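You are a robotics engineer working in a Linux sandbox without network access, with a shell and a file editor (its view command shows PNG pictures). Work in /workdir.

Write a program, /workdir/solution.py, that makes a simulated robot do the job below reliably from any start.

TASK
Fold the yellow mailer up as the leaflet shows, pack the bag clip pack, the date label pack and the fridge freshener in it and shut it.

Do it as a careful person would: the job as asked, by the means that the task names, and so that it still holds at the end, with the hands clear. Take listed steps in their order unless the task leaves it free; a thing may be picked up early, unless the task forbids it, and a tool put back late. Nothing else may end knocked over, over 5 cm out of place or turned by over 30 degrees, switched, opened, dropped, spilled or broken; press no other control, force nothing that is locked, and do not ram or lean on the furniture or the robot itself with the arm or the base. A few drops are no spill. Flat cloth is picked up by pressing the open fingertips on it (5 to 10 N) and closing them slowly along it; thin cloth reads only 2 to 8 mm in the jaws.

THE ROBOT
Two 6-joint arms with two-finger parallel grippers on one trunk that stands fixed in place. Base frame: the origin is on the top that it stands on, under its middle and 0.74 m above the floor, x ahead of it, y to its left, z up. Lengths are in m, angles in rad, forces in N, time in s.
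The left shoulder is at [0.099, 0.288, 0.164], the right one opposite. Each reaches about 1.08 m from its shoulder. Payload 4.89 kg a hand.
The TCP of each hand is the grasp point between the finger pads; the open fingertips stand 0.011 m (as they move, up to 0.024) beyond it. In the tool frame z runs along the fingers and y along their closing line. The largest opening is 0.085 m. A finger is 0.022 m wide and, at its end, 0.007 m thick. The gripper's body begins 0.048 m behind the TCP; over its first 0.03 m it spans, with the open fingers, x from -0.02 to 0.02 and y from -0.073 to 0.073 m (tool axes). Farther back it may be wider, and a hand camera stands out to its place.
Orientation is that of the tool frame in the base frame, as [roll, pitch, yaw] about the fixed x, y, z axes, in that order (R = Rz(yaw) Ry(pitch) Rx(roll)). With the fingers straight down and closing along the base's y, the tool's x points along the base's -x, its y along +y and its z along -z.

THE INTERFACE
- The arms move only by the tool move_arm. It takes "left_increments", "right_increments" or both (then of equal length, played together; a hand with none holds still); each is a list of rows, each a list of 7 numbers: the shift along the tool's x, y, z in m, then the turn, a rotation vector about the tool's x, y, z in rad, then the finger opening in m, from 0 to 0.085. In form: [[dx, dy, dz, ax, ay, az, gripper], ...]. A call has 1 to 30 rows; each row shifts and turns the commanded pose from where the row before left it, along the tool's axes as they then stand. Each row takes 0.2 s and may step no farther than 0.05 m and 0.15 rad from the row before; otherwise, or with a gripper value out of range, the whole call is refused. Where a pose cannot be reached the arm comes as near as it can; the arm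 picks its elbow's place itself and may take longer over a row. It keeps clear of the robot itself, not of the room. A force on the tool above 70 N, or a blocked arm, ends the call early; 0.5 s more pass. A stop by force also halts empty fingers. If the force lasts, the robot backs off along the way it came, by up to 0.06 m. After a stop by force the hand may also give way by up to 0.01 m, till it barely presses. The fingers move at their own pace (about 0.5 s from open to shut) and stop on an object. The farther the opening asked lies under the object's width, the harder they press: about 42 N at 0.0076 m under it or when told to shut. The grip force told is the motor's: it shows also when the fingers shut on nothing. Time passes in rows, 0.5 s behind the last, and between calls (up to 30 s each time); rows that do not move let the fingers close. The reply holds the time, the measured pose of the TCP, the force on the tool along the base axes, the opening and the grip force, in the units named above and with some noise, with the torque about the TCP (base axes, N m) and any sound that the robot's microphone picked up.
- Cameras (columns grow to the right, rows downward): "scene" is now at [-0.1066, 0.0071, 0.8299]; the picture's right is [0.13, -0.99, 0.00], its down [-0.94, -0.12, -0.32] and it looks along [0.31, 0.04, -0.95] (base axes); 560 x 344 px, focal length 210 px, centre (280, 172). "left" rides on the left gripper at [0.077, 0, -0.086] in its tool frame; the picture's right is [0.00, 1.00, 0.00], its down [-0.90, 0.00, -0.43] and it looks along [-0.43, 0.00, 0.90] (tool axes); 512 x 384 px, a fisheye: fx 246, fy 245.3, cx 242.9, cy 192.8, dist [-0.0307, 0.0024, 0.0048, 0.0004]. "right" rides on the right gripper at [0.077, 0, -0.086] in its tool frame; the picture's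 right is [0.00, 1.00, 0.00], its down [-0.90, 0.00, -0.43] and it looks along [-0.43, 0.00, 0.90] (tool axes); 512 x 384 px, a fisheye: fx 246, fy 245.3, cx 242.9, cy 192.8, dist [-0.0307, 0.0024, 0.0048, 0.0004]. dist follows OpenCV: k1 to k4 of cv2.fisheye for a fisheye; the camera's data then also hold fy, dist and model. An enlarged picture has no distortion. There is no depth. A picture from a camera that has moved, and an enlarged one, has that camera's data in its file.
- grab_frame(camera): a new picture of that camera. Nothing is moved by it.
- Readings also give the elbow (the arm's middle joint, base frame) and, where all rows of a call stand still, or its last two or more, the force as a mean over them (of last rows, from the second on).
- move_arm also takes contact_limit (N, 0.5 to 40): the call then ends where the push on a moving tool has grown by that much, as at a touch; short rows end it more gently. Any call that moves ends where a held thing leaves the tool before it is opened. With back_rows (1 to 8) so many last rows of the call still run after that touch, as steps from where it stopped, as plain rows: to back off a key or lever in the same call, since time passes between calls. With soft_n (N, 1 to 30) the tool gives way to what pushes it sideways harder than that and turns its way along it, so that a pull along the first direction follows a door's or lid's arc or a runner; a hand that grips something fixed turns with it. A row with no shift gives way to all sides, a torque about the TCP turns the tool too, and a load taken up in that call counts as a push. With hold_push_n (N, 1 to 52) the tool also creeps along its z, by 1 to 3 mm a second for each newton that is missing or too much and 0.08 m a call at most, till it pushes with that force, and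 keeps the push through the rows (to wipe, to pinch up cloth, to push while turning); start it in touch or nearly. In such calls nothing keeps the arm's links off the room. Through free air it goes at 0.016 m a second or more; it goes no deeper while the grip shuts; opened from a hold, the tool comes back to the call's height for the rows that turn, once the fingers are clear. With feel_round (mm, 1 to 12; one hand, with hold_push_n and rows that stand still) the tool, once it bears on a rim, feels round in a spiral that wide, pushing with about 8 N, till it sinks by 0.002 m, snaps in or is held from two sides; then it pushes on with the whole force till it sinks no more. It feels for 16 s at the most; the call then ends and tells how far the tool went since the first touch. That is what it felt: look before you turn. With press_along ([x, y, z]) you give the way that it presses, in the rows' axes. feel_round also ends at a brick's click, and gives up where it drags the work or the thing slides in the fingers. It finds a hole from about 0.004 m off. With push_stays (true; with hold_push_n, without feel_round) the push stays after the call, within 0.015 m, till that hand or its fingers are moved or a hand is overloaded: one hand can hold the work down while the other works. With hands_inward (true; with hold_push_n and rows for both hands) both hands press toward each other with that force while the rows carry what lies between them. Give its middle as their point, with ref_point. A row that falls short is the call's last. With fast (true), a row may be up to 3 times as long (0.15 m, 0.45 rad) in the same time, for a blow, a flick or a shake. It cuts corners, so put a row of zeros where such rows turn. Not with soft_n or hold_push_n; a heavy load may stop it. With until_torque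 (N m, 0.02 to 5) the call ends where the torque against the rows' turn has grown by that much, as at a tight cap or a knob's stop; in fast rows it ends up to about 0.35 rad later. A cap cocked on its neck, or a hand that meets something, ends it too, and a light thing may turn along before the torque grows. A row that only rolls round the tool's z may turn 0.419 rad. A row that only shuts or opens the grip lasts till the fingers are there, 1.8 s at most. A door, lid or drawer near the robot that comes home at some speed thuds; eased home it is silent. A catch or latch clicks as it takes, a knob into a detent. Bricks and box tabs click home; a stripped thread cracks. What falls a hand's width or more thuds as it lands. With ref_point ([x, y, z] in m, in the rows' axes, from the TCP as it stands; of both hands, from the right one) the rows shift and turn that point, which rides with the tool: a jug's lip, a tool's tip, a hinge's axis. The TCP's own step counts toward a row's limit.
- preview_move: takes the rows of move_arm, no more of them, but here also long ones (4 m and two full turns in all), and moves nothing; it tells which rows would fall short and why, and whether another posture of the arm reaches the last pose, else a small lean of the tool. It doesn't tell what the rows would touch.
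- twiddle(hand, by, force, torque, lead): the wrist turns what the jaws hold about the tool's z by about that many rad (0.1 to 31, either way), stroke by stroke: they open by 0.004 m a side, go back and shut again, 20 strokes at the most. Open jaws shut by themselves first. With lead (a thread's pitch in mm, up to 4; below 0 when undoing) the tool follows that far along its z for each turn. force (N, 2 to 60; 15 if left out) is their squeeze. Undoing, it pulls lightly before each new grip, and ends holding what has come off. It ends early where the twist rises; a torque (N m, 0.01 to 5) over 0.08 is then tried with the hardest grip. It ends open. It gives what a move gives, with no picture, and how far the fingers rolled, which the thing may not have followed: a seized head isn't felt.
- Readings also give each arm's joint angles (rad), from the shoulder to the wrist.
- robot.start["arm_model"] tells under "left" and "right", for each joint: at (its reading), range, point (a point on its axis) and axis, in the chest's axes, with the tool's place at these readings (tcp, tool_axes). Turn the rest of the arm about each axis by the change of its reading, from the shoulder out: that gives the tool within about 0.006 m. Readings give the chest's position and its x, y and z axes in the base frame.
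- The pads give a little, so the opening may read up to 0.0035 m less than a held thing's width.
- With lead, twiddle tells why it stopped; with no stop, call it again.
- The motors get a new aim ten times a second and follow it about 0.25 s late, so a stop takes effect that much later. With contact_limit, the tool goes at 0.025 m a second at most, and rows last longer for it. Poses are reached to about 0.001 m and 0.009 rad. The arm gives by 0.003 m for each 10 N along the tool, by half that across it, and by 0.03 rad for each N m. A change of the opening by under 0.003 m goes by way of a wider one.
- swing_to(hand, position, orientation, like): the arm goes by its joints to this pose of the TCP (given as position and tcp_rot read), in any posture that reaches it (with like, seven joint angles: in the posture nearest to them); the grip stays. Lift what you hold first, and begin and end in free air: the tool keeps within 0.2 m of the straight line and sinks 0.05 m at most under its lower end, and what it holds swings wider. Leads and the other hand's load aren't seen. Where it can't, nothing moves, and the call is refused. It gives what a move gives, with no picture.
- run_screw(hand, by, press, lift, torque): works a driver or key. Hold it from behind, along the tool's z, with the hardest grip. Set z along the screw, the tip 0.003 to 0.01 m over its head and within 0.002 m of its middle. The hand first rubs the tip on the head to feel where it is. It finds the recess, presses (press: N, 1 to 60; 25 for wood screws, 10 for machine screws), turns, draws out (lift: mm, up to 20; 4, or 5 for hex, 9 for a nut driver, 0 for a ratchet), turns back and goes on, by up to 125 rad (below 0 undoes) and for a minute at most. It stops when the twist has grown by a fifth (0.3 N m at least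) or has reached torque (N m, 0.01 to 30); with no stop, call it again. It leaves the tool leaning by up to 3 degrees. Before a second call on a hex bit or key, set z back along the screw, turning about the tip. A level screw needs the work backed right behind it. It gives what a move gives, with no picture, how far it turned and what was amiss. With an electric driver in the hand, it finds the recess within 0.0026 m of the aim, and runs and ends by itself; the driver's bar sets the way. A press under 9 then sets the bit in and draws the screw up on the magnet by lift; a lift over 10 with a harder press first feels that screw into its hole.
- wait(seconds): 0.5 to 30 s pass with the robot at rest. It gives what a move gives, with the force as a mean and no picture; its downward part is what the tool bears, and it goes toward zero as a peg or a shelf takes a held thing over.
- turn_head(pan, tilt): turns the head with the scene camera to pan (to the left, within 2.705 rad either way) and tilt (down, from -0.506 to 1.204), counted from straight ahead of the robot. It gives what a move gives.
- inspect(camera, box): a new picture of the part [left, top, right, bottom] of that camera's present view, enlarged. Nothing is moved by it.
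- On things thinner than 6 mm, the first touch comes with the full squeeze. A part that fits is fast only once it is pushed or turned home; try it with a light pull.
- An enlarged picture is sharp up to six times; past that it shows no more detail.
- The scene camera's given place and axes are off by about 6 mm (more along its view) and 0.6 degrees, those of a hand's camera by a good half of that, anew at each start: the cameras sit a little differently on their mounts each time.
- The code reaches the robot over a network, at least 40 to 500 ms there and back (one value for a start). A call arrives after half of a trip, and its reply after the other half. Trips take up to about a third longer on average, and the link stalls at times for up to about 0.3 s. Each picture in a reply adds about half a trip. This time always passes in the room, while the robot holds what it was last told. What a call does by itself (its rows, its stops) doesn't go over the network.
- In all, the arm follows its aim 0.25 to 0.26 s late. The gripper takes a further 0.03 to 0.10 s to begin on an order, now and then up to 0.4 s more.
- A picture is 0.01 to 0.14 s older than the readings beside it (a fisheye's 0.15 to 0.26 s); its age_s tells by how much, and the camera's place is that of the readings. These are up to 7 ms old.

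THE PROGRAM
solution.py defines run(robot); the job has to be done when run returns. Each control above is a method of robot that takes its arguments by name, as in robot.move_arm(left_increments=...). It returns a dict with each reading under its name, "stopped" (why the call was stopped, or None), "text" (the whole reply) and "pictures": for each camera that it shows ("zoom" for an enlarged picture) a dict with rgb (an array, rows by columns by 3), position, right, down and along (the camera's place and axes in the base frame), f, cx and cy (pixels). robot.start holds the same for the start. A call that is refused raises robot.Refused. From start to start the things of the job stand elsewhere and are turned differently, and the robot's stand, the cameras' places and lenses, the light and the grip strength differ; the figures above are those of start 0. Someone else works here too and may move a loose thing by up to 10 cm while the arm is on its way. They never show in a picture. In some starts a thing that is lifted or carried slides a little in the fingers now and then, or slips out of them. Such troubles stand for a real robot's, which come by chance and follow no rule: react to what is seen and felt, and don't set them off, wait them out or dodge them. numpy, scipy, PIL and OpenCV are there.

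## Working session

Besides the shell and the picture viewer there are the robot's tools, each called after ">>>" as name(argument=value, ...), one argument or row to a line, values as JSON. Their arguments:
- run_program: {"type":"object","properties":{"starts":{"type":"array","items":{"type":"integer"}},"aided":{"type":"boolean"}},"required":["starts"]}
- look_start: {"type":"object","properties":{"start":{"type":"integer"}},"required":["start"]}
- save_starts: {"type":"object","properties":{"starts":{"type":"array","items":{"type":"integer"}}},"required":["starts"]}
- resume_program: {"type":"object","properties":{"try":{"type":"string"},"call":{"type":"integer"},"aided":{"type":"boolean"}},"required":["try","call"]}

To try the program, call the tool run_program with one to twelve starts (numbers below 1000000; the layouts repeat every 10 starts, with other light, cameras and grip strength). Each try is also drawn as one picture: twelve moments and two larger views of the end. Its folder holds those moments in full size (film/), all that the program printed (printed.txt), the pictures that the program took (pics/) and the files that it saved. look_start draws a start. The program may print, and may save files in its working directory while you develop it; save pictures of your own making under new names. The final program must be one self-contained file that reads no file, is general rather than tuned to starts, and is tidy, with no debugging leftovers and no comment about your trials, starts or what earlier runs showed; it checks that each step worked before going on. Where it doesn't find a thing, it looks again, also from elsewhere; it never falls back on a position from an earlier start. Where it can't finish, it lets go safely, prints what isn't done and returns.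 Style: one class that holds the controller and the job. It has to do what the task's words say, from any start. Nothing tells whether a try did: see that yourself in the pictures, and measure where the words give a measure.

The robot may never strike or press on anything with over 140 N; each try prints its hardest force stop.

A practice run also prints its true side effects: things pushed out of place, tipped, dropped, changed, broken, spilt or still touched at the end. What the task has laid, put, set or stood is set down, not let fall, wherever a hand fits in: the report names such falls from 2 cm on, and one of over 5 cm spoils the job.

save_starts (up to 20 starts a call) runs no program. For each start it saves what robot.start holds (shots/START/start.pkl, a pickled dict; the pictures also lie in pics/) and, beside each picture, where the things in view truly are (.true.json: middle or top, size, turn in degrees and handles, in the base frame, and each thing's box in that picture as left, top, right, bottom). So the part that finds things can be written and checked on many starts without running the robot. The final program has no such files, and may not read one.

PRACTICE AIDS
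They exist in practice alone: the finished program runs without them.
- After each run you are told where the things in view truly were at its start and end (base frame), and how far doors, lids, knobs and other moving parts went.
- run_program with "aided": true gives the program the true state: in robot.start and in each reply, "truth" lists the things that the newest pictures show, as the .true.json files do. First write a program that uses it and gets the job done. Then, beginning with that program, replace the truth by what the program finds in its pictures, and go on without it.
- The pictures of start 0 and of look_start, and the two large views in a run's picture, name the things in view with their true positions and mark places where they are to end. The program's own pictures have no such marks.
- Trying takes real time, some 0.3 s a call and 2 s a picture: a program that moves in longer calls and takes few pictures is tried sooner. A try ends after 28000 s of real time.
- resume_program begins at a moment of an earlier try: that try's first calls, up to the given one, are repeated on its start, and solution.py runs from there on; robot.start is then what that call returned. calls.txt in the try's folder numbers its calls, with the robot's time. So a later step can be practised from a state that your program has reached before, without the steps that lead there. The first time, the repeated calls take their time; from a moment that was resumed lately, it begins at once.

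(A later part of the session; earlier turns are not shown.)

```bash
cd /workdir && cat src/15_look.py src/50_lid.py src/60_job.py
```

```text
    # ---- Looking ----

    def view(self, camera, box=None):
        """A new picture, or an enlarged part of one, with the robot's own parts marked as hidden."""
        return self.view_of(camera, self.picture(camera, box))

    def view_of(self, camera, picture):
        parts = [(MAST[0], MAST[0] + (MAST[1] - MAST[0]) * [[1], [1], [0.7]], MAST[2])]
        for hand in HANDS:
            start, end, radius = (part[:12 if hand == camera else 13] for part in self.arm(hand))
            parts.append((start, end, radius * np.where(np.arange(len(radius)) < 8, 1.12, 1)))
        view = make_view(picture, tuple(map(np.concatenate, zip(*parts))))
        view.camera, view.given = camera, (view.position, view.axes)
        view.mount = self.measured(camera)[1] if camera in HANDS else np.eye(3)
        return self.corrected(view, self.mounts[camera])

    @staticmethod
    def corrected(view, error):
        """Put a picture's camera where it really sits on its mount."""
        view.position, view.axes = view.given[0] + view.mount @ error[:3], turn(view.mount @ error[3:], 1) @ view.given[1]
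        return view

    def close_up(self, points):
        """The scene camera's enlarged picture of these points."""
        pixels = projected(self.overview, points)
        size = np.array(self.overview.kinds.shape[::-1])
        low = np.clip(pixels.min(0) - 10, 0, size - 60)
        return self.view("scene", [int(edge) for edge in (*low, *np.clip(pixels.max(0) + 10, low + 60, size))])

    def look_around(self):
        self.overview = self.view("scene")
        tiles = [self.close_up(grid(self.table[:2], (y - 0.27, y + 0.27), [0])) for y in (-0.5, 0, 0.5)]
        return tiles + [self.view(hand) for hand in HANDS]

    def lookouts(self):
        """Pictures of the whole table, with the hands at one place after another."""
        yield self.look_around()
        for spots in (((0.30, 0.45), (0.30, -0.45)), ((0.32, 0.12), (0.25, -0.66)), ((0.25, 0.66), (0.32, -0.12)),
                      ((-0.05, 0.72), (-0.05, -0.72))):
            for hand, (x, y) in sorted(zip(HANDS, spots), key=lambda each: -abs(each[1][1])):
                if not self.pinches(hand):
                    self.travel(hand, (np.array([x, y, 0.40]), axes(-UP, unit((0.06 - x, np.sign(y) * 0.42 - y, 0))), 0.07))
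            yield self.look_around()

    def survey(self):
        """Find the table's edges, the blank, the leaflet and the packs."""
        farthest = max(self.robot.start[hand + "_position"][0] for hand in HANDS)
        self.read(self.robot.turn_head(pan=0.0, tilt=1.2))
        self.go_both({hand: [self.shifted(hand, (-0.04, 0, 0.40 - self.aim[hand][0][2]))] for hand in HANDS})
        views = []
        for number, more in enumerate(self.lookouts()):
            views += more
            self.find_table(views, farthest)
            if self.find_blank(views):
                self.find_leaflet(views)
                if self.room[:, 1].sum() > 0 and not self.mirrored:
                    self.mirrored, self.room = True, self.room * MIRROR
                    self.begin(self.robot.wait(seconds=0.5))
                    return self.survey()
                if number and self.spot_packs(views, list(PACKS)):
                    return self.locate()
        raise Failed("the mailer and the three packs were not all found")

    def find_table(self, views, farthest):
        xs, ys = np.arange(-0.6, 0.9, 0.01), np.arange(-1.2, 1.2, 0.01)
        kinds = np.array([kinds_at(view, grid(xs, ys, [0])) for view in views]).reshape(len(views), len(xs), len(ys))
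        top = np.isin(kinds, (TABLE, YELLOW)).sum(0) - 0.4 * np.isin(kinds, (GREY, WHITE)).sum(0)

        def extent(values, gains):
            middle = np.argmin(np.abs(values - 0.06))
            return values[middle - np.argmax(np.cumsum(gains[middle::-1]))], values[middle + np.argmax(np.cumsum(gains[middle:]))]

        near, far = extent(xs, top[:, np.abs(ys) < 0.45].sum(1))
        self.table = (near, far, *extent(ys, top[(near < xs) & (xs < far)].sum(0)))
        # A wall may stand right at the table's far edge, unless a hand has been beyond it.
        self.walls = (min(near, -0.3), far + (0.015 if farthest < far + 0.03 else 0.45))

    def table_spots(self, step):
        return grid(np.arange(*self.table[:2], step), np.arange(*self.table[2:], step), [0])

    def find_blank(self, views):
        spots = self.table_spots(0.02)
        kinds = np.array([kinds_at(view, spots) for view in views])
        spots = spots[(kinds == YELLOW).sum(0) > (kinds == TABLE).sum(0)]
        places = (spots[:, None] + grid([0], [0], np.arange(-180, 180, 8))).reshape(-1, 3)
        score, place = best_match(views, blank_template(), places, (0.02, 0.02, 8))
        if score > 0.5:
            self.place = place
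        return score > 0.5

    def find_leaflet(self, views):
        """The leaflet stands fixed on the table, in the arms' way; it is told from the blank by its drawings."""
        views = [copy.copy(view) for view in views]
        for view in views:
            blank = np.zeros(view.kinds.shape, np.uint8)
            for _, _, _, outline in PANELS.values():
                corners = projected(view, placed(np.insert(outline_points(outline, 0.03), 2, 0, axis=1), self.place))
                cv2.fillPoly(blank, [corners.astype(np.int32)], 1)
            view.kinds = np.where(cv2.dilate(blank, np.ones((15, 15))) & (view.kinds == YELLOW), TABLE, view.kinds)
        spots = self.table_spots(0.025)
        drawn = np.array([kinds_at(view, spots + 0.05 * UP) == YELLOW for view in views]).any(0)
        places = (spots[cKDTree(spots[drawn]).query(spots)[0] < 0.13][:, None] + grid([0], [0], np.arange(0, 360, 10))).reshape(-1, 3)
        behind = places[:, 0] - 0.1 * np.sin(np.radians(places[:, 2]))
        score, place = best_match(views, leaflet_template(), places[(self.table[0] < behind) & (behind < self.table[1])], (0.025, 0.025, 10))
        face = leaflet_face(np.linspace(-0.215, 0.215, 12), np.linspace(0.005, 0.31, 8))
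        self.room = placed(np.concatenate([face, face[::2] * (1, -0.25, 1) + (0, 0.195, 0)]), place) if score > 0.9 else np.zeros((0, 3))
        return score, place

    def spot_packs(self, views, names):
        """Search the whole table for these packs. Returns whether all of them were found."""
        spots = self.table_spots(0.012)
        if self.creases["front"] > 45:
            spots = spots[np.abs(placed(spots - self.place * (1, 1, 0), (0, 0, -self.place[2]))[:, :2] / (HALF_X, HALF_Y)).max(1) > 1]
        kinds = np.array([kinds_at(view, spots + 0.017 * UP) for view in views])
        for name in names:
            self.packs.pop(name, None)
            coloured = spots[(kinds == PACK_COLOURS[name]).any(0)]
            likely = spots[cKDTree(coloured).query(spots)[0] < 0.026] if len(coloured) else coloured
            places = (likely[:, None] + grid([0], [0], np.arange(0, 180, 15))).reshape(-1, 3)
            score, place = best_match(views, pack_template(name), places, (0.012, 0.012, 15))
            if score > 1.1:
                self.packs[name] = place
        return all(name in self.packs for name in names)

    def find_packs(self):
        """Find anew every pack that is not in the mailer."""
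        views = []
        for more in self.lookouts():
            views += more
            if self.spot_packs(views, [name for name in PACKS if name not in self.packed]):
                return
        raise Failed("a pack is lost")

    def look_at_pack(self, hand, name):
        """Take a close look at a pack from a hand above it. Returns whether it is there."""
        places = self.packs[name] + grid(*[np.arange(-4, 5) * 0.008] * 2, np.arange(-30, 31, 10))
        score, place = best_match([self.view(hand)], pack_template(name), places, (0.008, 0.008, 10))
        if score > 0.65:
            self.packs[name] = place
        return score > 0.65

    def doubts(self):
        """By how much each crease may have changed since it was last seen."""
        doubts = {name: 5.0 for name in FLAT}
        for side in (1, -1):
            chain = [("outer", side), ("top", side), ("inner", side)]
            if side in self.locked:
                doubts.update(dict.fromkeys(chain + [("front ear", side), ("back ear", side)], 0.3))
            elif abs(sum(self.creases[name] for name in chain)) < 4:
                doubts.update(dict.fromkeys(chain, 0.5))
        if self.creases["front"] < 4:
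            doubts = dict.fromkeys(FLAT, 0.3)
        return {**doubts, **dict.fromkeys(self.loose, 20.0)}

    def fit(self, views, place, creases, panels, reaches):
        """Fit the mailer's place and creases, and the cameras' mounts, to the edges of these panels in the pictures."""
        count = 3 + len(FLAT)
        before = np.concatenate([place, list(creases.values()), *self.mounts.values()])
        doubt = np.concatenate([(0.02, 0.02, 10), list(self.doubts().values()), *self.mount_doubts.values()])
        now = before.copy()
        for reach in reaches:
            normal, aim = np.diag(doubt ** -2.0), (before - now) / doubt ** 2
            for view in views:
                own = count + 6 * list(self.mounts).index(view.camera) + np.arange(6)
                rows = edge_equations(self.corrected(view, now[own]), now[:3], dict(zip(FLAT, now[3:])), reach, panels)
                rows[:, count:-1] = rows[:, count:-1] @ np.kron(np.eye(2), view.mount)
                used = np.r_[:count, own]
                normal[np.ix_(used, used)] += rows[:, :-1].T @ rows[:, :-1]
                aim[used] += rows[:, :-1].T @ rows[:, -1]
            now += np.linalg.solve(normal, aim)
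        spread, creases = np.sqrt(np.diag(np.linalg.inv(normal))), dict(zip(FLAT, now[3:]))
        found = edges_found(views, now[:3], creases, 0.002, panels)
        return SimpleNamespace(place=now[:3], creases=creases, mounts=dict(zip(self.mounts, now[count:].reshape(-1, 6))),
                               spread=dict(zip(FLAT, spread[3:])), share=found.sum() / (len(found) + 15))

    def carried_by(self, names):
        return np.any([~CARRIES["floor"]] + [CARRIES[name] for name in names], axis=0)

    def fit_place(self, views):
        """Fit the panels that have not just been folded; if they are not where they were, search round about."""
        steady = ~self.carried_by(self.loose)
        found = self.fit(views, self.place, self.creases, steady, (0.014, 0.009, 0.006, 0.004, 0.003, 0.002))
        if found.share < 0.7:
            points = np.concatenate([PANEL_POINTS[name][::4] @ rotation.T + shift for (name, (rotation, shift)), used
                                     in zip(panel_frames((0, 0, 0), self.creases).items(), steady) if used])
            places = self.place + grid(*[np.arange(-8, 9) * 0.016] * 2, np.arange(-48, 49, 8))
            place = best_match(views, template((points, {YELLOW: 1, TABLE: -2, WHITE: -1})), places, (0.016, 0.016, 8))[1]
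            other = self.fit(views, place, self.creases, steady, (0.014, 0.009, 0.006, 0.004, 0.003, 0.002))
            found = other if other.share > found.share + 0.03 else found
        return found

    def fit_mailer(self, views):
        """Fit the mailer's place, try all angles for the creases that have just been folded, and fit everything."""
        found = self.fit_place(views)
        creases = dict(found.creases)
        for view in views:
            self.corrected(view, found.mounts[view.camera])
        for name in self.loose:
            panels = CARRIES[name] & ~self.carried_by([other for other in self.loose if other != name and carries(name, other)])
            angles = np.arange(-30, 130, 1.5 if name in ("back", "lid") else 2.5)
            scores = [(edges_found(views, found.place, {**creases, name: angle}, 0.003, panels) - 0.4).sum() for angle in angles]
            creases[name] = angles[np.argmax(scores - 0.03 * np.abs(angles - self.creases[name]))]
        return self.fit(views, found.place, creases, CARRIES["floor"], (0.008, 0.005, 0.003, 0.002, 0.002))

    def mailer_views(self):
        points = self.obstacles(lowest=-1, packs=False)[:len(FLAT_POINTS)]
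        return [self.close_up(points)] + [self.view(hand) for hand in HANDS]

    def viewpoints(self, hand):
        """Poses from which a hand's camera looks at the mailer from the side, the nearest first."""
        scene, poses = (0.07, self.arm(OTHER[hand]), self.obstacles()), []
        for out in map(heading, range(0, 360, 45)):
            for height in (0.17, 0.24, 0.31):
                pose = self.at(0.06 * out + height * UP, leaning(out, 20, out), 0.07)
                if (self.clearances(hand, joints_for(hand, *pose[:2]), *scene) > (0.01, 0.01, 0.015, 0.03, 0.03, 0)).all():
                    poses.append(pose)
                    break
        here = joints_for(hand, *self.aim[hand])
        return sorted(poses, key=lambda pose: joint_distance(here, joints_for(hand, *pose[:2])))

    def locate(self):
        """Find the mailer and the angles of its creases. Where the pictures leave doubt, look from other sides too."""
        views = self.mailer_views()
        free = [hand for hand in HANDS if self.force(hand)[2] < 5 and not self.pinches(hand) and self.carried != hand]
        others = ((hand, pose) for hand in free for pose in self.viewpoints(hand)[:3])
        while True:
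            found = self.fit_mailer(views)
            if found.share > 0.6 and all(found.spread[name] < 1.5 for name in self.loose):
                break
            hand, pose = next(others, (None, None))
            if hand is None:
                self.expect(found.share > 0.45, "the mailer is not seen well enough")
                break
            self.travel(hand, pose)
            views = views + [self.view(hand)]
        self.place, self.creases, self.loose = found.place, found.creases, ()

    def confirm(self):
        """With the hands about to touch it, make sure that nobody has moved the mailer."""
        found = self.fit_place(self.mailer_views())
        off = np.abs(found.place - self.place) / ((0.004, 0.004, 2) if self.calibrated else (0.012, 0.012, 4))
        self.expect(found.share < 0.45 or off.max() < 1, "the mailer has been moved")

    def calibrate(self):
        """Look at the flat blank from several sides, to learn how the cameras really sit on their mounts."""
        views = []
        for hand in HANDS:
            self.make_way(hand)
            poses = self.viewpoints(hand)
            chosen = poses[:1]
            for _ in range(2):
                chosen.append(max(poses, key=lambda pose: min(np.linalg.norm(pose[1] - other[1]) for other in chosen)))
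            for pose in sorted(chosen, key=lambda pose: joints_for(hand, *pose[:2])[5]):
                self.travel(hand, pose)
                views.append(self.view(hand))
            self.travel(hand, self.rest_poses(hand)[0])
        views.append(self.close_up(placed(FLAT_POINTS, self.place)))
        found = self.fit(views, self.place, self.creases, CARRIES["floor"], (0.014, 0.009, 0.006, 0.004, 0.003, 0.002, 0.002))
        self.expect(min(edges_found([view], found.place, FLAT, 0.002, CARRIES["floor"]).mean() for view in views) > 0.6,
                    "the pictures of the blank do not agree")
        self.place, self.mounts, self.calibrated = found.place, found.mounts, True
        self.mount_doubts = {camera: np.repeat([0.0006, 0.06], 3) for camera in self.mounts}

    # ---- Packing ----

    def stand_free(self):
        """Have the box stand in the middle, held by neither hand."""
        self.bring_to(FOR_LID - (max(0, 0.625 - self.walls[1]), 0, 0), 0.02)
        for hand in filter(self.pinches, HANDS):
            self.unpinch(hand)

    def in_mailer(self, hand, name, top):
        """Whether the camera of a hand above the mailer shows this pack in it."""
        inside = placed(grid(np.linspace(-0.085, 0.085, 35), np.linspace(-0.05, 0.05, 21), [top]), self.place)
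        return (kinds_at(self.view(hand), inside) == PACK_COLOURS[name]).mean() > 0.02

    def pack_in(self, name):
        """Lay a pack in the middle of the box, on those that lie there."""
        self.stand_free()
        height = CARD + sum(PACKS[other][2] for other in self.packed)
        if name not in self.packs:
            self.find_packs()
        if not self.grasps(name, self.packs[name]):
            self.put_aside(pack_points(name, self.packs[name]))
        options = self.grasps(name, self.packs[name])
        self.expect(options, f"no hand gets round the {name}")
        hand, style = options[0]
        if not self.take(hand, name, style):
            self.find_packs()
            raise Failed(f"the {name} was not taken up")

        def pose_in_box():
            middle = self.at(0.005 * Y, np.eye(3))[0]
            turns = (-90 * style[0],) if PACKS[name][0] < 0.09 else (0, 180)
            return max((self.grasp_pose(name, (*middle[:2], self.place[2] + angle), style, height) for angle in turns),
                       key=lambda pose: self.room_at(hand, [pose])[0])

        for _ in range(3):
            pose, before = pose_in_box(), self.place
            self.make_way(hand, self.room_at(hand, [pose, self.backed(pose, 0.1)])[1])
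            self.expect(self.carry(hand, name, pose[0] + (0.10 - height) * UP, pose[1]), f"the {name} has slipped out")
            found = self.fit_place(self.mailer_views())
            self.place = found.place if found.share > 0.45 else before
            if np.abs((self.place - before) / (0.006, 0.006, 4)).max() < 1:
                break
        laid = self.set_down(hand, name, pose, 0.012, 0.11 - height)
        self.expect(laid or self.in_mailer(hand, name, height + PACKS[name][2]), f"the {name} is not in the mailer")
        self.packed.append(name)

    # ---- Shutting ----

    def hold_rim(self, side):
        tool = leaning(side * X, 20, side * X)
        return self.at(np.array([side * 0.1045, -0.014, 0.076]) + tips_short(0.05) * tool[:, 2], tool, 0.05)

    def fold_wing(self, side):
        hand = HANDS[side > 0]
        path = [self.at(*pose) for pose in wing_path(side, self.creases, 165)]
        self.hold_and_approach(OTHER[hand], self.hold_rim(-side), self.backed(path[0], 0.05), 18)
        self.loose = (("wing", side),)
        self.go(hand, *path, path[-1], step=0.014)
        self.check("wing", hand)
        self.go(hand, *path[-3:11:-2], self.backed(path[12], 0.06), step=0.02)
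        self.creases["wing", side] = 90
        self.locate()
        self.expect(self.creases["wing", side] > 83, "a wing of the lid does not stay in")

    def fold_flap(self):
        path = [self.at(*pose) for pose in flap_path(self.creases, X)]
        self.hold_and_approach("right", self.hold_rim(1), self.backed((*path[0][:2], 0.06), 0.06), 18)
        self.loose = ("flap",)
        self.go("left", (*path[0][:2], 0.06), (*path[0][:2], 0.04), step=0.02)
        self.squeeze("left", CARD)
        self.go("left", *path[1:], path[-1], step=0.01)
        self.check("flap", "left")
        self.go("left", *path[-2:7:-1])
        self.go("left", self.shifted("left", 0, 0.05))
        self.go("left", self.backed(self.shifted("left", 0), 0.06))
        self.creases["flap"] = 52
        self.locate()
        self.expect(self.creases["flap"] > 40, "the tuck flap does not stay bent")

    def lower_lid(self):
        path = [self.at(*pose) for pose in closing_path(self.creases, -X)]
        self.hold_and_approach("right", self.hold_rim(1), self.backed(path[0], 0.04), 18)
        self.loose = ("lid", "flap")
        for part in (path[:13], path[13:22], path[22:31], path[31:]):
            self.go("left", *part, part[-1], step=0.01)
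            self.check("closing", "left")
        self.go("left", self.shifted("left", -0.004 * UP))
        self.go("left", self.shifted("left", 0.02 * UP), self.shifted("left", 0.10 * UP), step=0.005)
        self.release("right", 0.1)
        self.creases.update(back=90, lid=90, flap=88)
        self.loose = ("lid",)
        self.locate()
        self.expect(self.creases["back"] + self.creases["lid"] > 174, "the lid does not stay shut")

    def shut(self):
        """Wings and tuck flap bent, then the lid lowered with them inside."""
        self.locate()
        self.stand_free()
        for side in (1, -1):
            if self.creases["wing", side] < 83:
                self.fold_wing(side)
        if self.creases["flap"] < 40:
            self.fold_flap()
        self.lower_lid()

    # ---- The job ----

    def lay_out(self):
        self.slide_blank()
        self.calibrate()

    def persist(self, stage, *arguments):
        """Do a stage; where a step of it goes wrong, draw back, look again and go on from what is seen."""
        for tries in range(6):
            try:
                if tries:
                    self.draw_back()
                    if stage != self.survey:
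                        self.locate()
                return stage(*arguments)
            except (Failed, self.robot.Refused) as trouble:
                reason = trouble
                self.note("RETRY", trouble)
        raise Failed(reason)

    def let_go(self):
        """Let go of everything and take both hands clear."""
        for hand in HANDS:
            try:
                if self.pinches(hand):
                    self.unpinch(hand)
                self.draw_back()
                self.travel(hand, self.rest_poses(hand)[0])
            except (Failed, self.robot.Refused) as trouble:
                print(f"The {self.real(hand)} hand stays where it is: {trouble}")

    def run(self):
        stages = [("finding the things", self.survey), ("laying the blank out", self.lay_out),
                  ("the front wall", self.front_wall), ("the back wall", self.back_wall),
                  ("the first side wall", self.side_wall, 1), ("the second side wall", self.side_wall, -1),
                  *[(f"packing the {name}", self.pack_in, name) for name in PACKS], ("shutting the lid", self.shut)]
        try:
            while stages:
                self.persist(*stages[0][1:])
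                stages.pop(0)
            print("The mailer is folded, packed and shut.")
        except Failed as trouble:
            print(f"Not done: {', '.join(stage[0] for stage in stages)} ({trouble}).")
        self.let_go()
```

```bash
cd /workdir && cat src/20_packs.py dev/dbg.py
```

```text
    # ---- Taking up and setting down a pack ----

    @staticmethod
    def grasp_pose(name, place, style, base=0.0):
        """The hand round a pack that lies at this place and height. style: camera's end, lean along and across."""
        end, along, across = style
        tool = turn(UP, place[2]) @ turn(X, across) @ leaning(X, along, end * X)
        width = PACKS[name][1]
        low = 0.003 + PAD[0] * abs(np.sin(np.radians(along))) + width / 2 * abs(np.sin(np.radians(across)))
        return np.array([place[0], place[1], base + low]) + tips_short(width) * tool[:, 2], tool, width + 0.022

    @staticmethod
    def backed(pose, distance):
        return pose[0] - distance * pose[1][:, 2], pose[1], pose[2]

    def rest_poses(self, hand):
        """Where a hand can wait; the first is the usual one."""
        side = 1 if hand == "left" else -1
        spots = ((0.36, 0.40, 0.38), (0.20, 0.78, 0.45), (-0.05, 0.80, 0.45), (0.35, 0.05, 0.42), (0.10, 0.10, 0.42))
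        return [(np.array([x, side * y, z]), axes(-UP, unit((0.06 - x, side * (0.42 - y), 0))), self.opening[hand])
                for x, y, z in spots]

    def room_at(self, hand, poses):
        """The room on these poses with the other hand waiting at the best place, and that place."""
        best = (-1.0, None)
        for wait in self.rest_poses(OTHER[hand]):
            room = self.room_for(hand, poses, self.arm(OTHER[hand], wait))
            if room > best[0]:
                best = (room, wait)
            if room > 0.012:
                break
        return best

    def grasp_room(self, hand, name, place, style):
        pose = self.grasp_pose(name, place, style)
        others = [pack_points(*pack) for pack in self.packs.items() if pack[0] != name]
        room, wait = self.room_at(hand, [pose, self.backed(pose, 0.06)])
        if others and room > -1:
            room = min(room, point_gap(self.arm(hand, pose), np.concatenate(others)))
        return room, wait

    def holds(self, hand, name):
        return abs(self.reply[hand + "_gripper_width"] + 0.001 - PACKS[name][1]) < 0.005

    def take(self, hand, name, style):
        """Pick a pack up from the table. Returns whether the hand has it."""
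        place = self.packs[name]
        self.make_way(hand, self.grasp_room(hand, name, place, style)[1])
        self.travel(hand, self.backed(self.grasp_pose(name, place, style), 0.06))
        if not self.look_at_pack(hand, name) or np.abs((self.packs[name] - place) / (0.02, 0.02, 20)).max() > 1:
            return False
        pose = self.grasp_pose(name, self.packs[name], style)
        self.go(hand, self.backed(pose, 0.035), self.backed(pose, 0.024), step=0.02)
        if self.move({hand: [pose]}, contact_limit=8) and self.measured(hand)[0][2] > pose[0][2] + 0.005:
            self.go(hand, self.backed(pose, 0.06))
            return False
        self.go(hand, self.shifted(hand, 0, PACKS[name][1] - 0.008))
        if self.holds(hand, name):
            self.carried = hand
            self.move({hand: [self.shifted(hand, 0.045 * UP)]}, step=0.015)
        if self.holds(hand, name):
            self.taken = (name, self.packs.pop(name), pose)
            return True
        self.carried = None
        self.go(hand, self.shifted(hand, 0, pose[2]))
        self.go(hand, self.backed(pose, 0.06))
        return False

    def set_down(self, hand, name, pose, spread=0.022, rise=0.06):
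        """Lower the pack in the hand till it lies at this pose, let go and draw back."""
        tip, tool, squeeze = pose[0], pose[1], self.opening[hand]
        self.move({hand: [(tip + 0.010 * UP, tool, squeeze)] * 2}, step=0.012)
        if self.holds(hand, name):
            self.move({hand: [(tip - 0.008 * UP, tool, squeeze)]}, step=0.003, contact_limit=4)
        done = self.holds(hand, name) and abs(self.measured(hand)[0][2] - tip[2]) < 0.0075
        self.carried = None
        self.go(hand, self.shifted(hand, 0, PACKS[name][1] + spread))
        self.go(hand, self.backed(self.shifted(hand, 0), rise), step=0.02)
        return done

    def put_back(self, hand):
        name, place, pose = self.taken
        if self.carry(hand, name, pose[0] + 0.045 * UP, pose[1]) and self.set_down(hand, name, pose):
            self.packs[name] = place

    def detour(self, hand, spot):
        """How awkward a spot is for a hand: across the middle, or where it found no way before."""
        across = spot[1] if hand == "right" else -spot[1]
        return max(0, 3.5 * across + 0.2) + 0.4 * sum(own == hand and np.linalg.norm((tip - spot)[:2]) < 0.1 for own, tip in self.dead_ends)

    def grasps(self, name, place, leans=(0,), least=0.008):
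        """Each (hand, style) that can take a pack at this place, the roomiest and most upright first."""
        if nearest(pack_points(name, place), BASES) < 0.145:
            return []
        found = []
        for hand in [hand for hand in HANDS if self.detour(hand, place) < 1]:
            for style in [(end, along, 0) for end in (1, -1) for along in leans]:
                room = self.grasp_room(hand, name, place, style)[0]
                if room > least:
                    worth = min(room, 0.025) - 0.0003 * abs(style[1]) - 0.03 * self.detour(hand, place)
                    found.append((worth, hand, style))
        return [grasp[1:] for grasp in sorted(found, reverse=True)]

    def free_spots(self, name):
        """Spots on the table that are clear of the other packs and the fixed things, the nearest first."""
        near, far, right, left = self.table
        taken = np.concatenate([pack_points(*pack) for pack in self.packs.items() if pack[0] != name] + [self.room])
        spots = [np.array([x, y, 0]) for x in np.arange(near + 0.06, far - 0.06, 0.025) for y in np.arange(right + 0.08, left - 0.08, 0.025)]
        spots = [spot for spot in spots if nearest(spot[None], taken) > 0.10 and np.hypot(*spot[:2]) > 0.115
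                 and nearest(spot[None], BASES) > 0.19]
        return sorted(spots, key=lambda spot: np.linalg.norm(spot[:2] - self.packs[name][:2]))

    def parking(self, name, keep_free):
        """A hand, a grasp and a place for putting a pack aside, or None."""
        spots = [spot for spot in self.free_spots(name) if nearest(spot[None], keep_free) > 0.08]
        for hand, style in self.grasps(name, self.packs[name], (0, 15, -15, 30, -30)):
            waiting = self.arm(OTHER[hand], self.grasp_room(hand, name, self.packs[name], style)[1])
            for spot in sorted(spots, key=lambda spot: np.linalg.norm((spot - self.packs[name])[:2]) + 0.3 * self.detour(hand, spot)):
                for goal in [spot + (0, 0, angle) for angle in range(0, 360, 45)]:
                    if all(self.room_for(hand, [self.grasp_pose(name, goal, way, height)], waiting) > 0.015
                           for way in (style, (style[0], 0, 0)) for height in (0, 0.05)):
                        return hand, style, goal
        return None

    def drag_pack(self, name, keep_free):
        """With a fingertip on it, slide a pack that no hand gets round to a spot where one does."""
        place, height = self.packs[name], PACKS[name][2]
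        points = pack_points(name, place)
        lying = np.concatenate([pack_points(*pack) for pack in self.packs.items() if pack[0] != name]
                               + [self.obstacles(lowest=0.0, packs=False)])

        def cost(spot):
            way = np.concatenate([points + (spot - place) * (share, share, 0) for share in np.linspace(0.15, 1, 10)])
            blocked = nearest(way, lying) < 0.009 or nearest(way, BASES) < min(0.1, nearest(points, BASES)) or nearest(way, MAST[0][:1]) < 0.06
            return np.linalg.norm((spot - place)[:2]) + blocked + 0.15 * (nearest(way[-len(points):], keep_free) < 0.03)

        for spot in sorted(self.free_spots(name)[:120], key=cost):
            goal = np.array([spot[0], spot[1], place[2]])
            if np.linalg.norm((goal - place)[:2]) < 0.03 or not self.grasps(name, goal, least=0.015):
                continue
            for lean in (8, 22, 40):
                options = []
                for hand in [min(HANDS, key=lambda hand: self.detour(hand, place))]:
                    for toward in range(0, 360, 45):
                        for camera in (toward + 90, toward - 90, toward + 180):
                            tool = leaning(heading(toward), lean, heading(camera))
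                            top = height + sum(half * abs(tool[2, i]) for i, half in enumerate(PAD))
                            poses = [(np.array([at[0], at[1], top + rise]), tool, 0.0) for at, rise in ((place, 0.04), (place, 0), (goal, 0), (goal, 0.04))]
                            options.append((*self.room_at(hand, poses), hand, poses))
                room, wait, hand, poses = max(options, key=lambda option: option[0])
                if room > 0.012:
                    self.make_way(hand, wait)
                    self.travel(hand, poses[0])
                    if self.look_at_pack(hand, name) and np.linalg.norm((self.packs[name] - place)[:2]) < 0.02:
                        self.press(hand, (poses[1][0] + (self.packs[name] - place) * (1, 1, 0), *poses[1][1:]), 9)
                        self.move({hand: [self.shifted(hand, (goal - self.packs[name]) * (1, 1, 0))] * 2}, step=0.012)
                        self.release(hand, 0.05)
                        self.packs[name] = goal
                        if self.look_at_pack(hand, name):
                            return
                    self.find_packs()
                    return
        raise Failed(f"no hand can get at the {name}")

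    def put_aside(self, keep_free):
        """Move the packs that lie where the blank has to go."""
        for _ in range(10):
            in_the_way = [name for name, place in self.packs.items() if nearest(pack_points(name, place), keep_free) < 0.015]
            if not in_the_way:
                return
            plans = [(name, self.parking(name, keep_free)) for name in in_the_way]
            name, plan = min(plans, key=lambda each: each[1] is None)
            if plan is None:
                self.drag_pack(name, keep_free)
                continue
            hand, style, goal = plan
            if self.take(hand, name, style):
                pose = self.grasp_pose(name, goal, style)
                if self.carry(hand, name, pose[0] + 0.045 * UP, pose[1]) and self.set_down(hand, name, pose):
                    self.packs[name] = goal
                    continue
            self.find_packs()
        raise Failed("the packs could not be put out of the blank's way")

    def carry(self, hand, name, tip, tool):
        """Take the pack in the hand to a pose. Returns whether the hand still has it."""
        try:
            self.travel(hand, (tip, tool, self.opening[hand]))
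        except Failed:
            if self.holds(hand, name):
                raise
        if not self.holds(hand, name):
            self.carried = None
        return bool(self.carried)

    # ---- Sliding the flat blank ----

    def blank_route(self):
        """A way for the blank to the place for its first folds that keeps clear of the fixed things."""
        ways = []
        for laps in (-360, 0, 360):
            goal = FOR_WALLS + (0, 0, laps)
            for middle in (None, (0.21, 0.06), (0.21, -0.02), (0.21, 0.12)):
                between = [] if middle is None else [np.array([*middle, self.place[2]]), np.array([*middle, goal[2]])]
                route = route_between(self.place, *between, goal)
                swept = np.concatenate([placed(FLAT_POINTS, place) for place in route[1::2]])
                low = self.room[self.room[:, 2] < 0.03]
                cost = len(route) + 3000 * max(0, 0.03 - nearest(low, swept) if len(low) else 0)
                cost += 15 * sum(nearest(pack_points(*pack), swept) < 0.015 for pack in self.packs.items())
                ways.append((cost, route))
        return min(ways, key=lambda way: way[0])[1]

    def stroke(self, route):
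        """The poses of both hands, far apart on the blank, that take it as far as possible along its route."""
        near, far = self.table[:2]
        spots = [np.array([side * x, y, 0]) for side in (1, -1) for x, y in
                 ((0.218, 0), (0.14, 0), (0.124, -0.088), (0.124, 0.088), (0.122, 0.19), (0.06, -0.093), (0.05, 0.272),
                  (0.06, 0.093), (0.06, 0))]
        marks = [*range(0, len(route) - 1, 3), len(route) - 1]
        reaches = {hand: [] for hand in HANDS}
        for hand in HANDS:
            away = self.arm(OTHER[hand], self.rest_poses(OTHER[hand])[2])
            for spot, tool in [(spot, leaning(heading(side), lean, -X)) for spot in spots for lean, side in ((10, 35), (25, 15))]:
                path, arms = [(placed(spot, place) + np.abs(tool[2, :2]) @ PAD * UP, tool, 0.0) for place in route], []
                for pose in [path[index] for index in marks]:
                    if not near + 0.02 < pose[0][0] < far - 0.02 or self.room_for(hand, [pose], away) < 0.008:
                        break
                    arms.append(self.arm(hand, pose))
                reaches[hand].append((path, arms))
        best = (0, None)
        for (left, left_arms), (right, right_arms) in [(a, b) for a in reaches["left"] for b in reaches["right"]]:
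            apart, count = min(0.34, np.linalg.norm(left[0][0] - right[0][0])), 0
            if apart < 0.19 or left[0][0][1] < right[0][0][1] - 0.05:
                continue
            for index, one, two in zip(marks, left_arms, right_arms):
                if (capsule_gaps(one, two) - OTHER_MARGIN).min() < 0.015:
                    break
                count = index + 1
            worth = (count + 3) * apart ** 2 - 0.01 * (left[0][0][2] + right[0][0][2]) / PAD[0]
            if count > 1 and worth > best[0]:
                best = (worth, {"left": left[:count], "right": right[:count]})
        if best[1] is None:
            raise Failed("the hands find no hold on the blank to slide it")
        return best[1]

    def slide_blank(self):
        """With a fingertip of each hand pressed on it, slide and turn the blank to the place for its first folds."""
        for _ in range(14):
            off = self.place - FOR_WALLS
            if np.hypot(*off[:2]) < 0.008 and abs((off[2] + 180) % 360 - 180) < 3:
                return
            route = self.blank_route()
            self.put_aside(np.concatenate([WORK_AREA] + [placed(FLAT_POINTS, place) for place in (*route[::2], FOR_WALLS)]))
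            paths = self.stroke(route)

            def level(pose, height):
                return pose[0] + height * UP, pose[1], 0.0

            self.approach({hand: level(paths[hand][0], 0.035) for hand in HANDS})
            self.confirm()
            self.go_both({hand: [level(paths[hand][0], z) for z in (0.015, 0.006, 0.002, -0.001, -0.003)] for hand in HANDS})
            depth = {hand: -0.003 - np.clip((20 - self.force(hand)[2]) / STIFFNESS, -0.002, 0.004) for hand in HANDS}
            self.move({hand: [level(pose, depth[hand]) for pose in paths[hand][:1] + paths[hand] + paths[hand][-1:]] for hand in HANDS})
            self.go_both({hand: [self.shifted(hand, 0.01 * UP), self.shifted(hand, 0.06 * UP)] for hand in HANDS})
            self.place = route[len(paths["left"]) - 1].copy()
            self.locate()
        raise Failed("the blank could not be slid to where both hands reach it")


import os, pickle, copy, sys, time
np.set_printoptions(precision=4, suppress=True, linewidth=200)
LOG = open('log.txt', 'w'); STATES = open('state.pkl', 'wb')
def log(*a): print(*a, file=LOG, flush=True)
START = int(os.path.basename(os.getcwd()).split('start')[-1].split('_')[0]) if 'start' in os.getcwd() else int(os.environ.get('START', 5))
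TABLES = {0:(-.33,.39,-.62,.72),1:(-.38,.34,-.58,.77),2:(-.33,.39,-.63,.72),3:(-.33,.39,-.63,.72),4:(-.33,.39,-.63,.72),9:(-.38,.34,-.67,.68),
          5:(-.10,.61,-.72,.62),6:(-.10,.62,-.82,.53),7:(-.14,.58,-.87,.48),8:(-.10,.62,-.82,.53)}
LEAF={0:(-.06,.443,81),1:(-.073,.51,78),2:(-.072,.425,80.5),3:(-.055,.43,84),4:(-.075,.48,79.5),9:(-.068,.40,84),5:(.334,-.43,259),6:(.373,-.478,258),7:(.253,-.595,256),8:(.35,-.548,259.5)}
def crease_key(n):
    w = n.split()[2:]
    s = {'right': 1, 'left': -1}.get(w[0])
    if s is None: return {'front wall': 'front', 'back wall': 'back', 'lid': 'lid', 'tuck flap': 'flap'}.get(' '.join(w))
    return ({'outer wall': 'outer', 'wall top': 'top', 'inner wall': 'inner', 'front ear': 'front ear', 'back ear': 'back ear', 'lid wing': 'wing'}[' '.join(w[1:])], s)
def short(k): return k if isinstance(k, str) else ('R' if k[1] > 0 else 'L') + ''.join(x[0] for x in k[0].split()) + ('' if ' ' in k[0] else k[0][1:3])
class Spy:
    def __init__(s, r): s.r = r; s.last = {}
    def __getattr__(s, n):
        f = getattr(s.r, n)
        if n not in ('grab_frame', 'inspect'): return f
        def g(**k): s.last = f(**k); return s.last
        return g
class Dev(MailerJob):
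    KEEP = 'aim opening place creases packs room table'.split()
    verbose = True
    def __init__(s, robot):
        super().__init__(Spy(robot)); s.S = {}; s.n = 0
    def truth_room(s):
        sys.path.insert(0, '/workdir/dev'); from room import room_points
        s.table = TABLES[START % 10]; s.walls = (min(s.table[0], -.3), s.table[1] + (.015 if s.table[1] > .5 else .45))
        face = leaflet_face(np.linspace(-0.215, 0.215, 12), np.linspace(0.005, 0.31, 8))
        s.room = placed(np.concatenate([face, face[::2] * (1, -0.25, 1) + (0, 0.195, 0)]), LEAF[START % 10])
    def resume(s, run):
        S = {}; f = open('/workdir/runs/%s/state.pkl' % run, 'rb')
        try:
            while True: k, v = pickle.load(f); S[k] = v
        except EOFError: pass
        k = min(S, key=lambda t: abs(t - s.reply['clock']))
        log('resumed', k, s.reply['clock']); s.__dict__.update(S[k]); s.read(s.robot.start); s.overview = s.view('scene')
    def save(s):
        pickle.dump((s.reply['clock'], s.state()), STATES); STATES.flush()
    def mark(s, name):
        s.save(); log('#### MARK', name, 'clock', s.reply['clock'])
    def loc(s, p): return turn(UP, -s.place[2]) @ (p - (s.place[0], s.place[1], 0))
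    def move(s, paths, step=0.045, goes_on=3, **o):
        if goes_on < 3: log('   (going on)')
        r = super().move(paths, step, goes_on, **o)
        import traceback; caller = [f.name for f in traceback.extract_stack()[::-1] if f.name not in ('move', 'go', 'go_both', 'follow')][0]
        if s.verbose or r:
            for h, poses in paths.items():
                p, R = s.measured(h); M = turn(UP, -s.place[2])
                snd = [l for l in s.reply['text'].split('\n') if not l.startswith(('left', 'right', 'clock', 'chest', 'head', 'truth', 'stops so far', 'stopped'))]
                log('%.1f' % s.reply['clock'], caller, h[0], np.round(s.loc(p) * 1000).astype(int), 'e', np.round(M @ (p - poses[-1][0]) * 1000, 1), 'F', np.round(M @ s.force(h)).astype(int),
                    'w%.1f' % (s.reply[h + '_gripper_width'] * 1000) + ('/%.0fN' % s.reply[s.real(h) + '_grip_force'] if 1.5 < s.reply[s.real(h) + '_grip_force'] and s.reply[h + '_gripper_width'] > .0008 else ''), ('H%s' % np.round(M @ s.force(OTHER[h])).astype(int) if len(paths) == 1 and np.linalg.norm(s.force(OTHER[h])) > 2 else ''), (str(r)[15:300 if s.n < 1 else 60] if r else ''), *[x[:120] for x in snd], *([s.reply['text'].split('out of reach')[1][:220]] if r == 'out of reach' else []))
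        s.n += bool(r); s.save()
        return r
    def parking(s, name, free):
        r = super().parking(name, free); log('PARK', name, r); return r
    def drag_pack(s, name, free):
        a = s.packs[name].copy(); super().drag_pack(name, free); log('PARK drag', name, a, s.packs.get(name))
    def stroke(s, route):
        r = super().stroke(route); log('STROKE', s.place, len(r['left']), len(route), [(np.round(s.loc(p[0][0]) * 1000), p[0][1][0, 2].round(1)) for p in r.values()]); return r
    def plan(s, hand, pose):
        try: return super().plan(hand, pose)
        except Failed:
            scene = (max(pose[2], s.opening[hand]), s.arm(OTHER[hand]), s.obstacles())
            pickle.dump((hand, pose, s.state(), {k: v for k, v in s.reply.items() if k[:4] in ('left', 'righ')}), open('noway%d.pkl' % len(s.dead_ends), 'wb'))
            for p in (s.aim[hand], pose):
                q = joints_for(hand, *p[:2]); log('  NOWAY', hand, p[0].round(3), p[1][:, 2].round(2), 'q', None if q is None else q.round(2), (s.clearances(hand, q, *scene) * 1000).round(), 'other', s.aim[OTHER[hand]][0].round(2))
            raise
    frozen = False
    def take_aim(s, h):
        if not s.frozen: super().take_aim(h)
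    def note(s, *a):
        import traceback; log('  note', *a, [f.name for f in traceback.extract_tb(a[-1].__traceback__)][1:] if isinstance(a[-1], Exception) else '')
    def truth(s, *cams):
        T = {}
        for c in cams:
            for t in map(s.mirror_truth, s.robot.grab_frame(camera=s.real(c)).get('truth', [])): T[t['name']] = t
        return T
    def show(s, T, tag):
        o = []
        for n, t in T.items():
            if 'now' in t and abs(t['now']) > 1.4: o.append('%s=%.0f' % (short(crease_key(n)), t['now']))
            elif n == 'yellow mailer': o.insert(0, 'M%s/%s/t%s' % (np.round(s.loc(np.array(t['centre'])) * 1000), t['yaw'], t['tilt']))
        log('  TRUTH', tag, *o)
    def check(s, tag, *cams):
        if CHECKS and 'truth' in s.robot.start: s.show(s.truth(*(cams or ('left', 'right'))), tag)
    T = {}; shots = []; count = 0
    def mirror_truth(s, t):
        if not s.mirrored: return t
        t = dict(t); t['name'] = t['name'].replace('left', '@').replace('right', 'left').replace('@', 'right')
        if 'centre' in t: t['centre'] = t['centre'] * MIRROR
        if 'yaw' in t: t['yaw'] = round((-t['yaw']) % 360 - 180, 1)
        return t
    def picture(s, camera, box):
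        pic = super().picture(camera, box)
        for t in map(s.mirror_truth, s.robot.last.get('truth', [])): Dev.T[t['name']] = t
        Dev.shots.append((camera, {**pic, 'rgb': cv2.imencode('.png', pic['rgb'])[1]}, {k: v for k, v in s.reply.items() if k[:4] in ('left', 'righ')}, dict(s.opening), box))
        return pic
    def state(s): return copy.deepcopy({k: v for k, v in s.__dict__.items() if k not in ('robot', 'reply', 'S', 'n', 'random', 'overview', 'verbose', 'look_around')})
    def record(s, kind, f, *a):
        outer = (Dev.T, Dev.shots); Dev.T, Dev.shots = {}, []; before = s.state(); Dev.count += 1; number = Dev.count; t = time.process_time()
        try: return f(*a)
        finally:
            os.makedirs('looks', exist_ok=True)
            pickle.dump(dict(kind=kind, args=a, before=before, after=s.state(), shots=Dev.shots, truth=Dev.T, clock=s.reply['clock']), open('looks/%03d_%s.pkl' % (number, kind), 'wb'))
            s.report(kind, number, a, before, time.process_time() - t)
    def true_place(s, T):
        m = T['yellow mailer']; yaw = m['yaw']
        return np.array([m['centre'][0], m['centre'][1], s.place[2] + (yaw - s.place[2] + 180) % 360 - 180])
    def report(s, kind, number, a, before, cpu):
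        T = Dev.T; o = []
        if kind in ('locate', 'calibrate', 'confirm') and 'yellow mailer' in T:
            e = (s.place - s.true_place(T)) * (1000, 1000, 1); o.append('err %s' % e.round(1))
            bad = {crease_key(n): t['now'] for n, t in T.items() if 'now' in t and abs(t['now'] - s.creases[crease_key(n)]) > 2.5}
            o += ['%s%+.0f' % (short(k), s.creases[k] - v) for k, v in bad.items()]
            if GUARD and kind == 'locate':
                if np.abs(e / ((3.5, 3.5, 2) if s.calibrated else (10, 10, 3))).max() > 1: s.place = s.true_place(T); o.append('OVERRIDE place')
                for k, v in bad.items():
                    if abs(v - s.creases[k]) > 6: s.creases[k] = v; o.append('OVERRIDE ' + short(k))
        if kind in ('survey', 'find_packs', 'look_at_pack'):
            for n in PACKS if kind != 'look_at_pack' else a[1:]:
                if n in T and n in s.packs: e = s.packs[n] - (*T[n]['centre'][:2], T[n]['yaw']); o.append('%s %s' % (n[:3], np.round([e[0] * 1000, e[1] * 1000, (e[2] + 90) % 180 - 90], 1)))
                elif n not in s.packed: o.append(n[:3] + (' ?' if n in s.packs else ' NOT FOUND'))
        if kind == 'survey': o += [np.round(s.table, 2), np.round(s.walls, 2), s.room[:1]]
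        if kind == 'calibrate': o += [(c, np.round(m * (1000, 1000, 1000, 1, 1, 1), 1)) for c, m in s.mounts.items()]
        log('  LOOK', number, kind, 'clock', s.reply['clock'], 'pics', len(Dev.shots), 'cpu %.0f' % cpu, *s.last, *o); s.last = ()
        if kind == 'locate':
            if T: s.show(T, 'locate')
            else: log('  SEEN', s.place, *['%s=%.0f' % (short(k), v) for k, v in s.creases.items() if abs(v) > 1.4])
        s.save()
    last = ()
    def fit(s, *a):
        r = super().fit(*a); s.last = ['share %.2f' % r.share] + ['%s~%.1f' % (short(k), r.spread[k]) for k in s.loose]; return r
    def locate(s): return s.record('locate', super().locate)
    def confirm(s): return s.record('confirm', super().confirm)
    def calibrate(s): return s.record('calibrate', super().calibrate)
    def find_packs(s): return s.record('find_packs', super().find_packs)
    def look_at_pack(s, *a): return s.record('look_at_pack', super().look_at_pack, *a)
    def spot_packs(s, views, names):
        r = super().spot_packs(views, names)
        log('  spot', len(views), [(n[:3], s.packs[n].round(3), match(views, pack_template(n), s.packs[n][None])[0].round(1)) for n in names if n in s.packs]); return r
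    def find_leaflet(s, views):
        r = super().find_leaflet(views); log('  leaflet', r); return r
    def find_table(s, views, far):
        pickle.dump(dict(shots=Dev.shots, truth=Dev.T, far=far), open('survey.pkl', 'wb')); return super().find_table(views, far)
    stage = 0
    def persist(s, stage, *a):
        Dev.called = getattr(Dev, 'called', -1) + 1
        if Dev.called < s.stage: return
        if Dev.called > UNTIL: raise SystemExit
        s.stage = Dev.called; s.mark('%d %s %s' % (Dev.called, stage.__name__, a))
        return super().persist(stage, *a)
    def seed(s):
        s.truth_room()
        d = pickle.load(open('/workdir/dev/layouts.pkl', 'rb'))[START % 10]
        s.place = np.array(d['yellow mailer']); s.packs = {n: np.array(d.get(n, (.195, .426, 0))) for n in PACKS}
        if s.room[:, 1].sum() > 0:
            s.mirrored = True; s.room = s.room * MIRROR; s.table = (*s.table[:2], -s.table[3], -s.table[2]); s.begin(s.robot.now)
            s.place = s.place * (1, -1, -1) - (0, 0, 180); s.packs = {n: p * (1, -1, -1) for n, p in s.packs.items()}


def run(robot):
    j = Dev(robot)
    try: main(j)
    except SystemExit: log('STOPPED AS ASKED')
    except Exception as e:
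        import traceback; log('FAIL', repr(e), [(f.name, f.lineno) for f in traceback.extract_tb(e.__traceback__)][1:]); print('FAIL', repr(e))
```

```bash
cd /workdir && cat dev/lg.sh dev/su.sh dev/cn.sh dev/mk.sh dev/t1.py; for s in 10 12 18; do grep MARK runs/065_start$s/log.txt; done; grep -n "lock_side\|hold_back\|squeeze" runs/065_start12/log.txt | head -50
```

```text
# sh dev/lg.sh RUN_startS t0 t1  : compact log between two clocks
awk -v a=$2 -v b=$3 '{ if ($1 ~ /^[0-9.]+$/) t=$1; else if ($1=="LOOK") t=$5; if (t+0>=a && t+0<=b) print }' /workdir/runs/$1/log.txt | grep -v "${V:- travel \| bear_down \| lean_on \| press \| scoop \|going on\| release \| draw_back }" | sed "s/  LOOK \([0-9]*\) \([a-z_]*\) clock/LK\1 \2/; s/TRUTH locate//; s/; the comm.*//; s/ cpu [0-9]*//; s/'//g; s/  */ /g; s/\[ /[/g; s/\. / /g" | cut -c1-${W:-150}
# summary: sh dev/su.sh RUN [starts]
r=$1; shift; for d in ${*:-$(ls -d /workdir/runs/${r}_start* | sed 's/.*start//')}; do echo == $d; grep -h "note \|FAIL\|NOWAY\|passed\|blocked\|out of reach${G:+\\|$G}" /workdir/runs/${r}_start$d/log.txt | sed "s/'//g; s/, record//g; s/, expect\]/]/; s/note RETRY//; s/; the commanded pose[^[]*//" | cut -c1-${W:-170} | uniq -c | sed 's/^ *1 //; s/^ *//'; done
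# call number of a clock in a run
grep " $2 s " /workdir/runs/$1*/calls.txt | head -1
cd /workdir && cat src/*.py dev/dbg.py dev/t1.py > solution.py && python3 -c "import ast;ast.parse(open('solution.py').read())"


GUARD, CHECKS, UNTIL = True, True, 99
def main(j):
    j.run(); log('END', j.reply['clock'])
#### MARK 0 survey () clock 0.0
#### MARK 1 lay_out () clock 38.4
#### MARK 2 front_wall () clock 256.2
#### MARK 3 back_wall () clock 382.8
#### MARK 4 side_wall (1,) clock 431.9
#### MARK 5 side_wall (-1,) clock 676.7
#### MARK 0 survey () clock 0.0
#### MARK 1 lay_out () clock 20.9
#### MARK 2 front_wall () clock 324.2
#### MARK 3 back_wall () clock 410.7
#### MARK 4 side_wall (1,) clock 459.0
#### MARK 5 side_wall (-1,) clock 707.6
#### MARK 0 survey () clock 0.0
#### MARK 1 lay_out () clock 18.0
#### MARK 2 front_wall () clock 217.3
#### MARK 3 back_wall () clock 345.1
#### MARK 4 side_wall (1,) clock 468.0
#### MARK 5 side_wall (-1,) clock 704.6
#### MARK 6 pack_in ('date label pack',) clock 904.3
#### MARK 7 pack_in ('fridge freshener',) clock 954.2
#### MARK 8 pack_in ('bag clip pack',) clock 1004.8
#### MARK 9 shut () clock 1043.8
217:383.1 squeeze l [ 48 -55  45] e [0.2 0.1 1.3] F [-1  0  5] w2.8/22N  
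270:486.6 squeeze l [ 49 -56  45] e [-0.   0.  -0.1] F [ 0 -1  2] w2.8/22N  
329:609.9 squeeze r [186  -1  45] e [1.6 0.2 0.3] F [5 0 1] w2.9/22N H[ 0 -5 24] 
348:661.7 squeeze l [-40 -57  47] e [0.  0.  0.2] F [-1  0  2] w2.9/22N  
352:670.0 hold_back_wall l [-91  58  28] e [-0.2  1.2 -0.2] F [0 1 1] w39.9  
353:671.2 squeeze l [-91  57  29] e [ 0.1 -0.3  1.4] F [ 0 -3 12] w3.3/22N H[-1  1  2] 
354:672.5 lock_side r [92  1 36] e [-1.4  0.8 -0.5] F [-5  1  2] w36.5/2N H[ 1 -1  6] 
355:673.5 lock_side r [94  1 34] e [ 0.8  0.8 -1.6] F [3 0 0] w11.4/26N H[-2  1  2] 
356:674.3 lock_side r [97  2 34] e [-2.2  1.6 -1.6] F [-9  2  1] w9.1/27N H[ 5 -2 10] 
358:676.4 lock_side r [96  2 34] e [-3.5  2.  -2.5] F [-3  0 -1] w14.8 H[ 3 -2  7] 
359:677.8 lock_side r [98  2 16] e [-1.9  1.8 -0.3] F [-3  0  2] w14.5 H[ 2 -3  7] 
360:678.8 lock_side r [97  2 15] e [-2.2  1.7 -0.6] F [-4  1  1] w10.1/2N H[ 4 -1  6] 
361:679.7 lock_side r [97  1 13] e [-2.5  1.   0.7] F [-3  0  3] w9.4 H[ 4 -1  6] 
362:680.7 lock_side r [97  1 12] e [-2.5  0.8  3.2] F [ 0 -1 11] w9.3 H[4 0 5] 
363:681.7 lock_side r [97  1 11] e [-2.6  0.5  5. ] F [-1  0 15] w9.5 H[4 2 5]  heard: click, click
365:683.2 lock_side r [99  1 11] e [-1.  1. -0.] F [-2 -1  2] w16.5 H[ 1 -2  8] 
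366:684.6 lock_side r [99  1 34] e [-0.6  1.  -1.7] F [0 0 0] w16.5 H[ 2 -1  6] 
367:685.8 lock_side r [99  0 31] e [-0.7  0.1  0.6] F [ 0  0 -1] w16.8 H[ 2 -1  5] 
368:686.7 squeeze r [98  1 31] e [-0.9  0.5  0.2] F [-7  2  0] w9.5/26N H[ 7 -1  7] 
429:850.9 squeeze l [-186    1   44] e [-1.4 -0.4 -0.2] F [-7  0  0] w3.1/22N H[6 0 5] 
444:892.5 lock_side l [-91   0  35] e [ 1.5  0.3 -1.1] F [2 0 2] w36.5  
445:893.4 lock_side l [-96   0  34] e [-3.  -0.4 -2.3] F [-11   0   5] w11.6/26N H[ 9 -2  3] 
446:894.2 lock_side l [-99   0  33] e [ 0.3  0.2 -2.6] F [-1  1  0] w9.2/27N H[ 2 -2  4] 
448:895.5 lock_side l [-98   1  37] e [1.1 1.  0.6] F [ 3 -1 -1] w14.4 H[-3  1  2] 
449:896.9 lock_side l [-98   0  18] e [1.3 0.1 1.6] F [2 0 1] w14.4 H[-2 -3  6] 
450:898.1 lock_side l [-99   0  17] e [ 0.4 -0.1  0.5] F [0 0 0] w10.6/5N H[0 0 5] 
451:899.0 lock_side l [-99   0  16] e [0.4 0.2 3.1] F [-4 -1  6] w10.3/4N H[1 0 3] 
452:900.0 lock_side l [-99   0  13] e [0.2 0.4 3.5] F [-2 -1  9] w10.2/3N H[3 0 4] 
453:901.0 lock_side l [-99   0  12] e [0.3 0.5 5.9] F [-4 -2 16] w10.2/3N H[3 1 4] 
454:902.0 lock_side l [-99   0  11] e [0.3 0.5 8.9] F [-2 -2 23] w10.2/4N H[ 2 -2  4] 
455:903.0 lock_side l [-98   0  11] e [ 0.8  0.3 11.5] F [-8 -2 31] w10.4/5N H[ 3 -1  3] 
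457:905.2 lock_side l [-98   0  10] e [ 0.7  0.2 14.3] F [-5  1 36] w10.1/4N H[2 0 0] 
458:905.2 lock_side l [-98   0  10] e [ 0.7  0.2 14.3] F [-5  1 36] w10.1/4N H[2 0 0] 
460:906.8 lock_side l [-98   0  10] e [1.3 0.3 8.6] F [ 0  3 22] w15.6 H[3 1 0] 
461:908.4 lock_side l [-100    0   36] e [-0.8  0.1  0.3] F [0 0 0] w15.6  
462:909.5 lock_side l [-98  -1  31] e [ 1.2 -0.5  0.7] F [-1  1 -1] w15.6  
463:910.5 squeeze l [-99  -1  31] e [-0.5 -0.1 -0. ] F [-3  0 -1] w9.8/26N H[3 0 1] 
```

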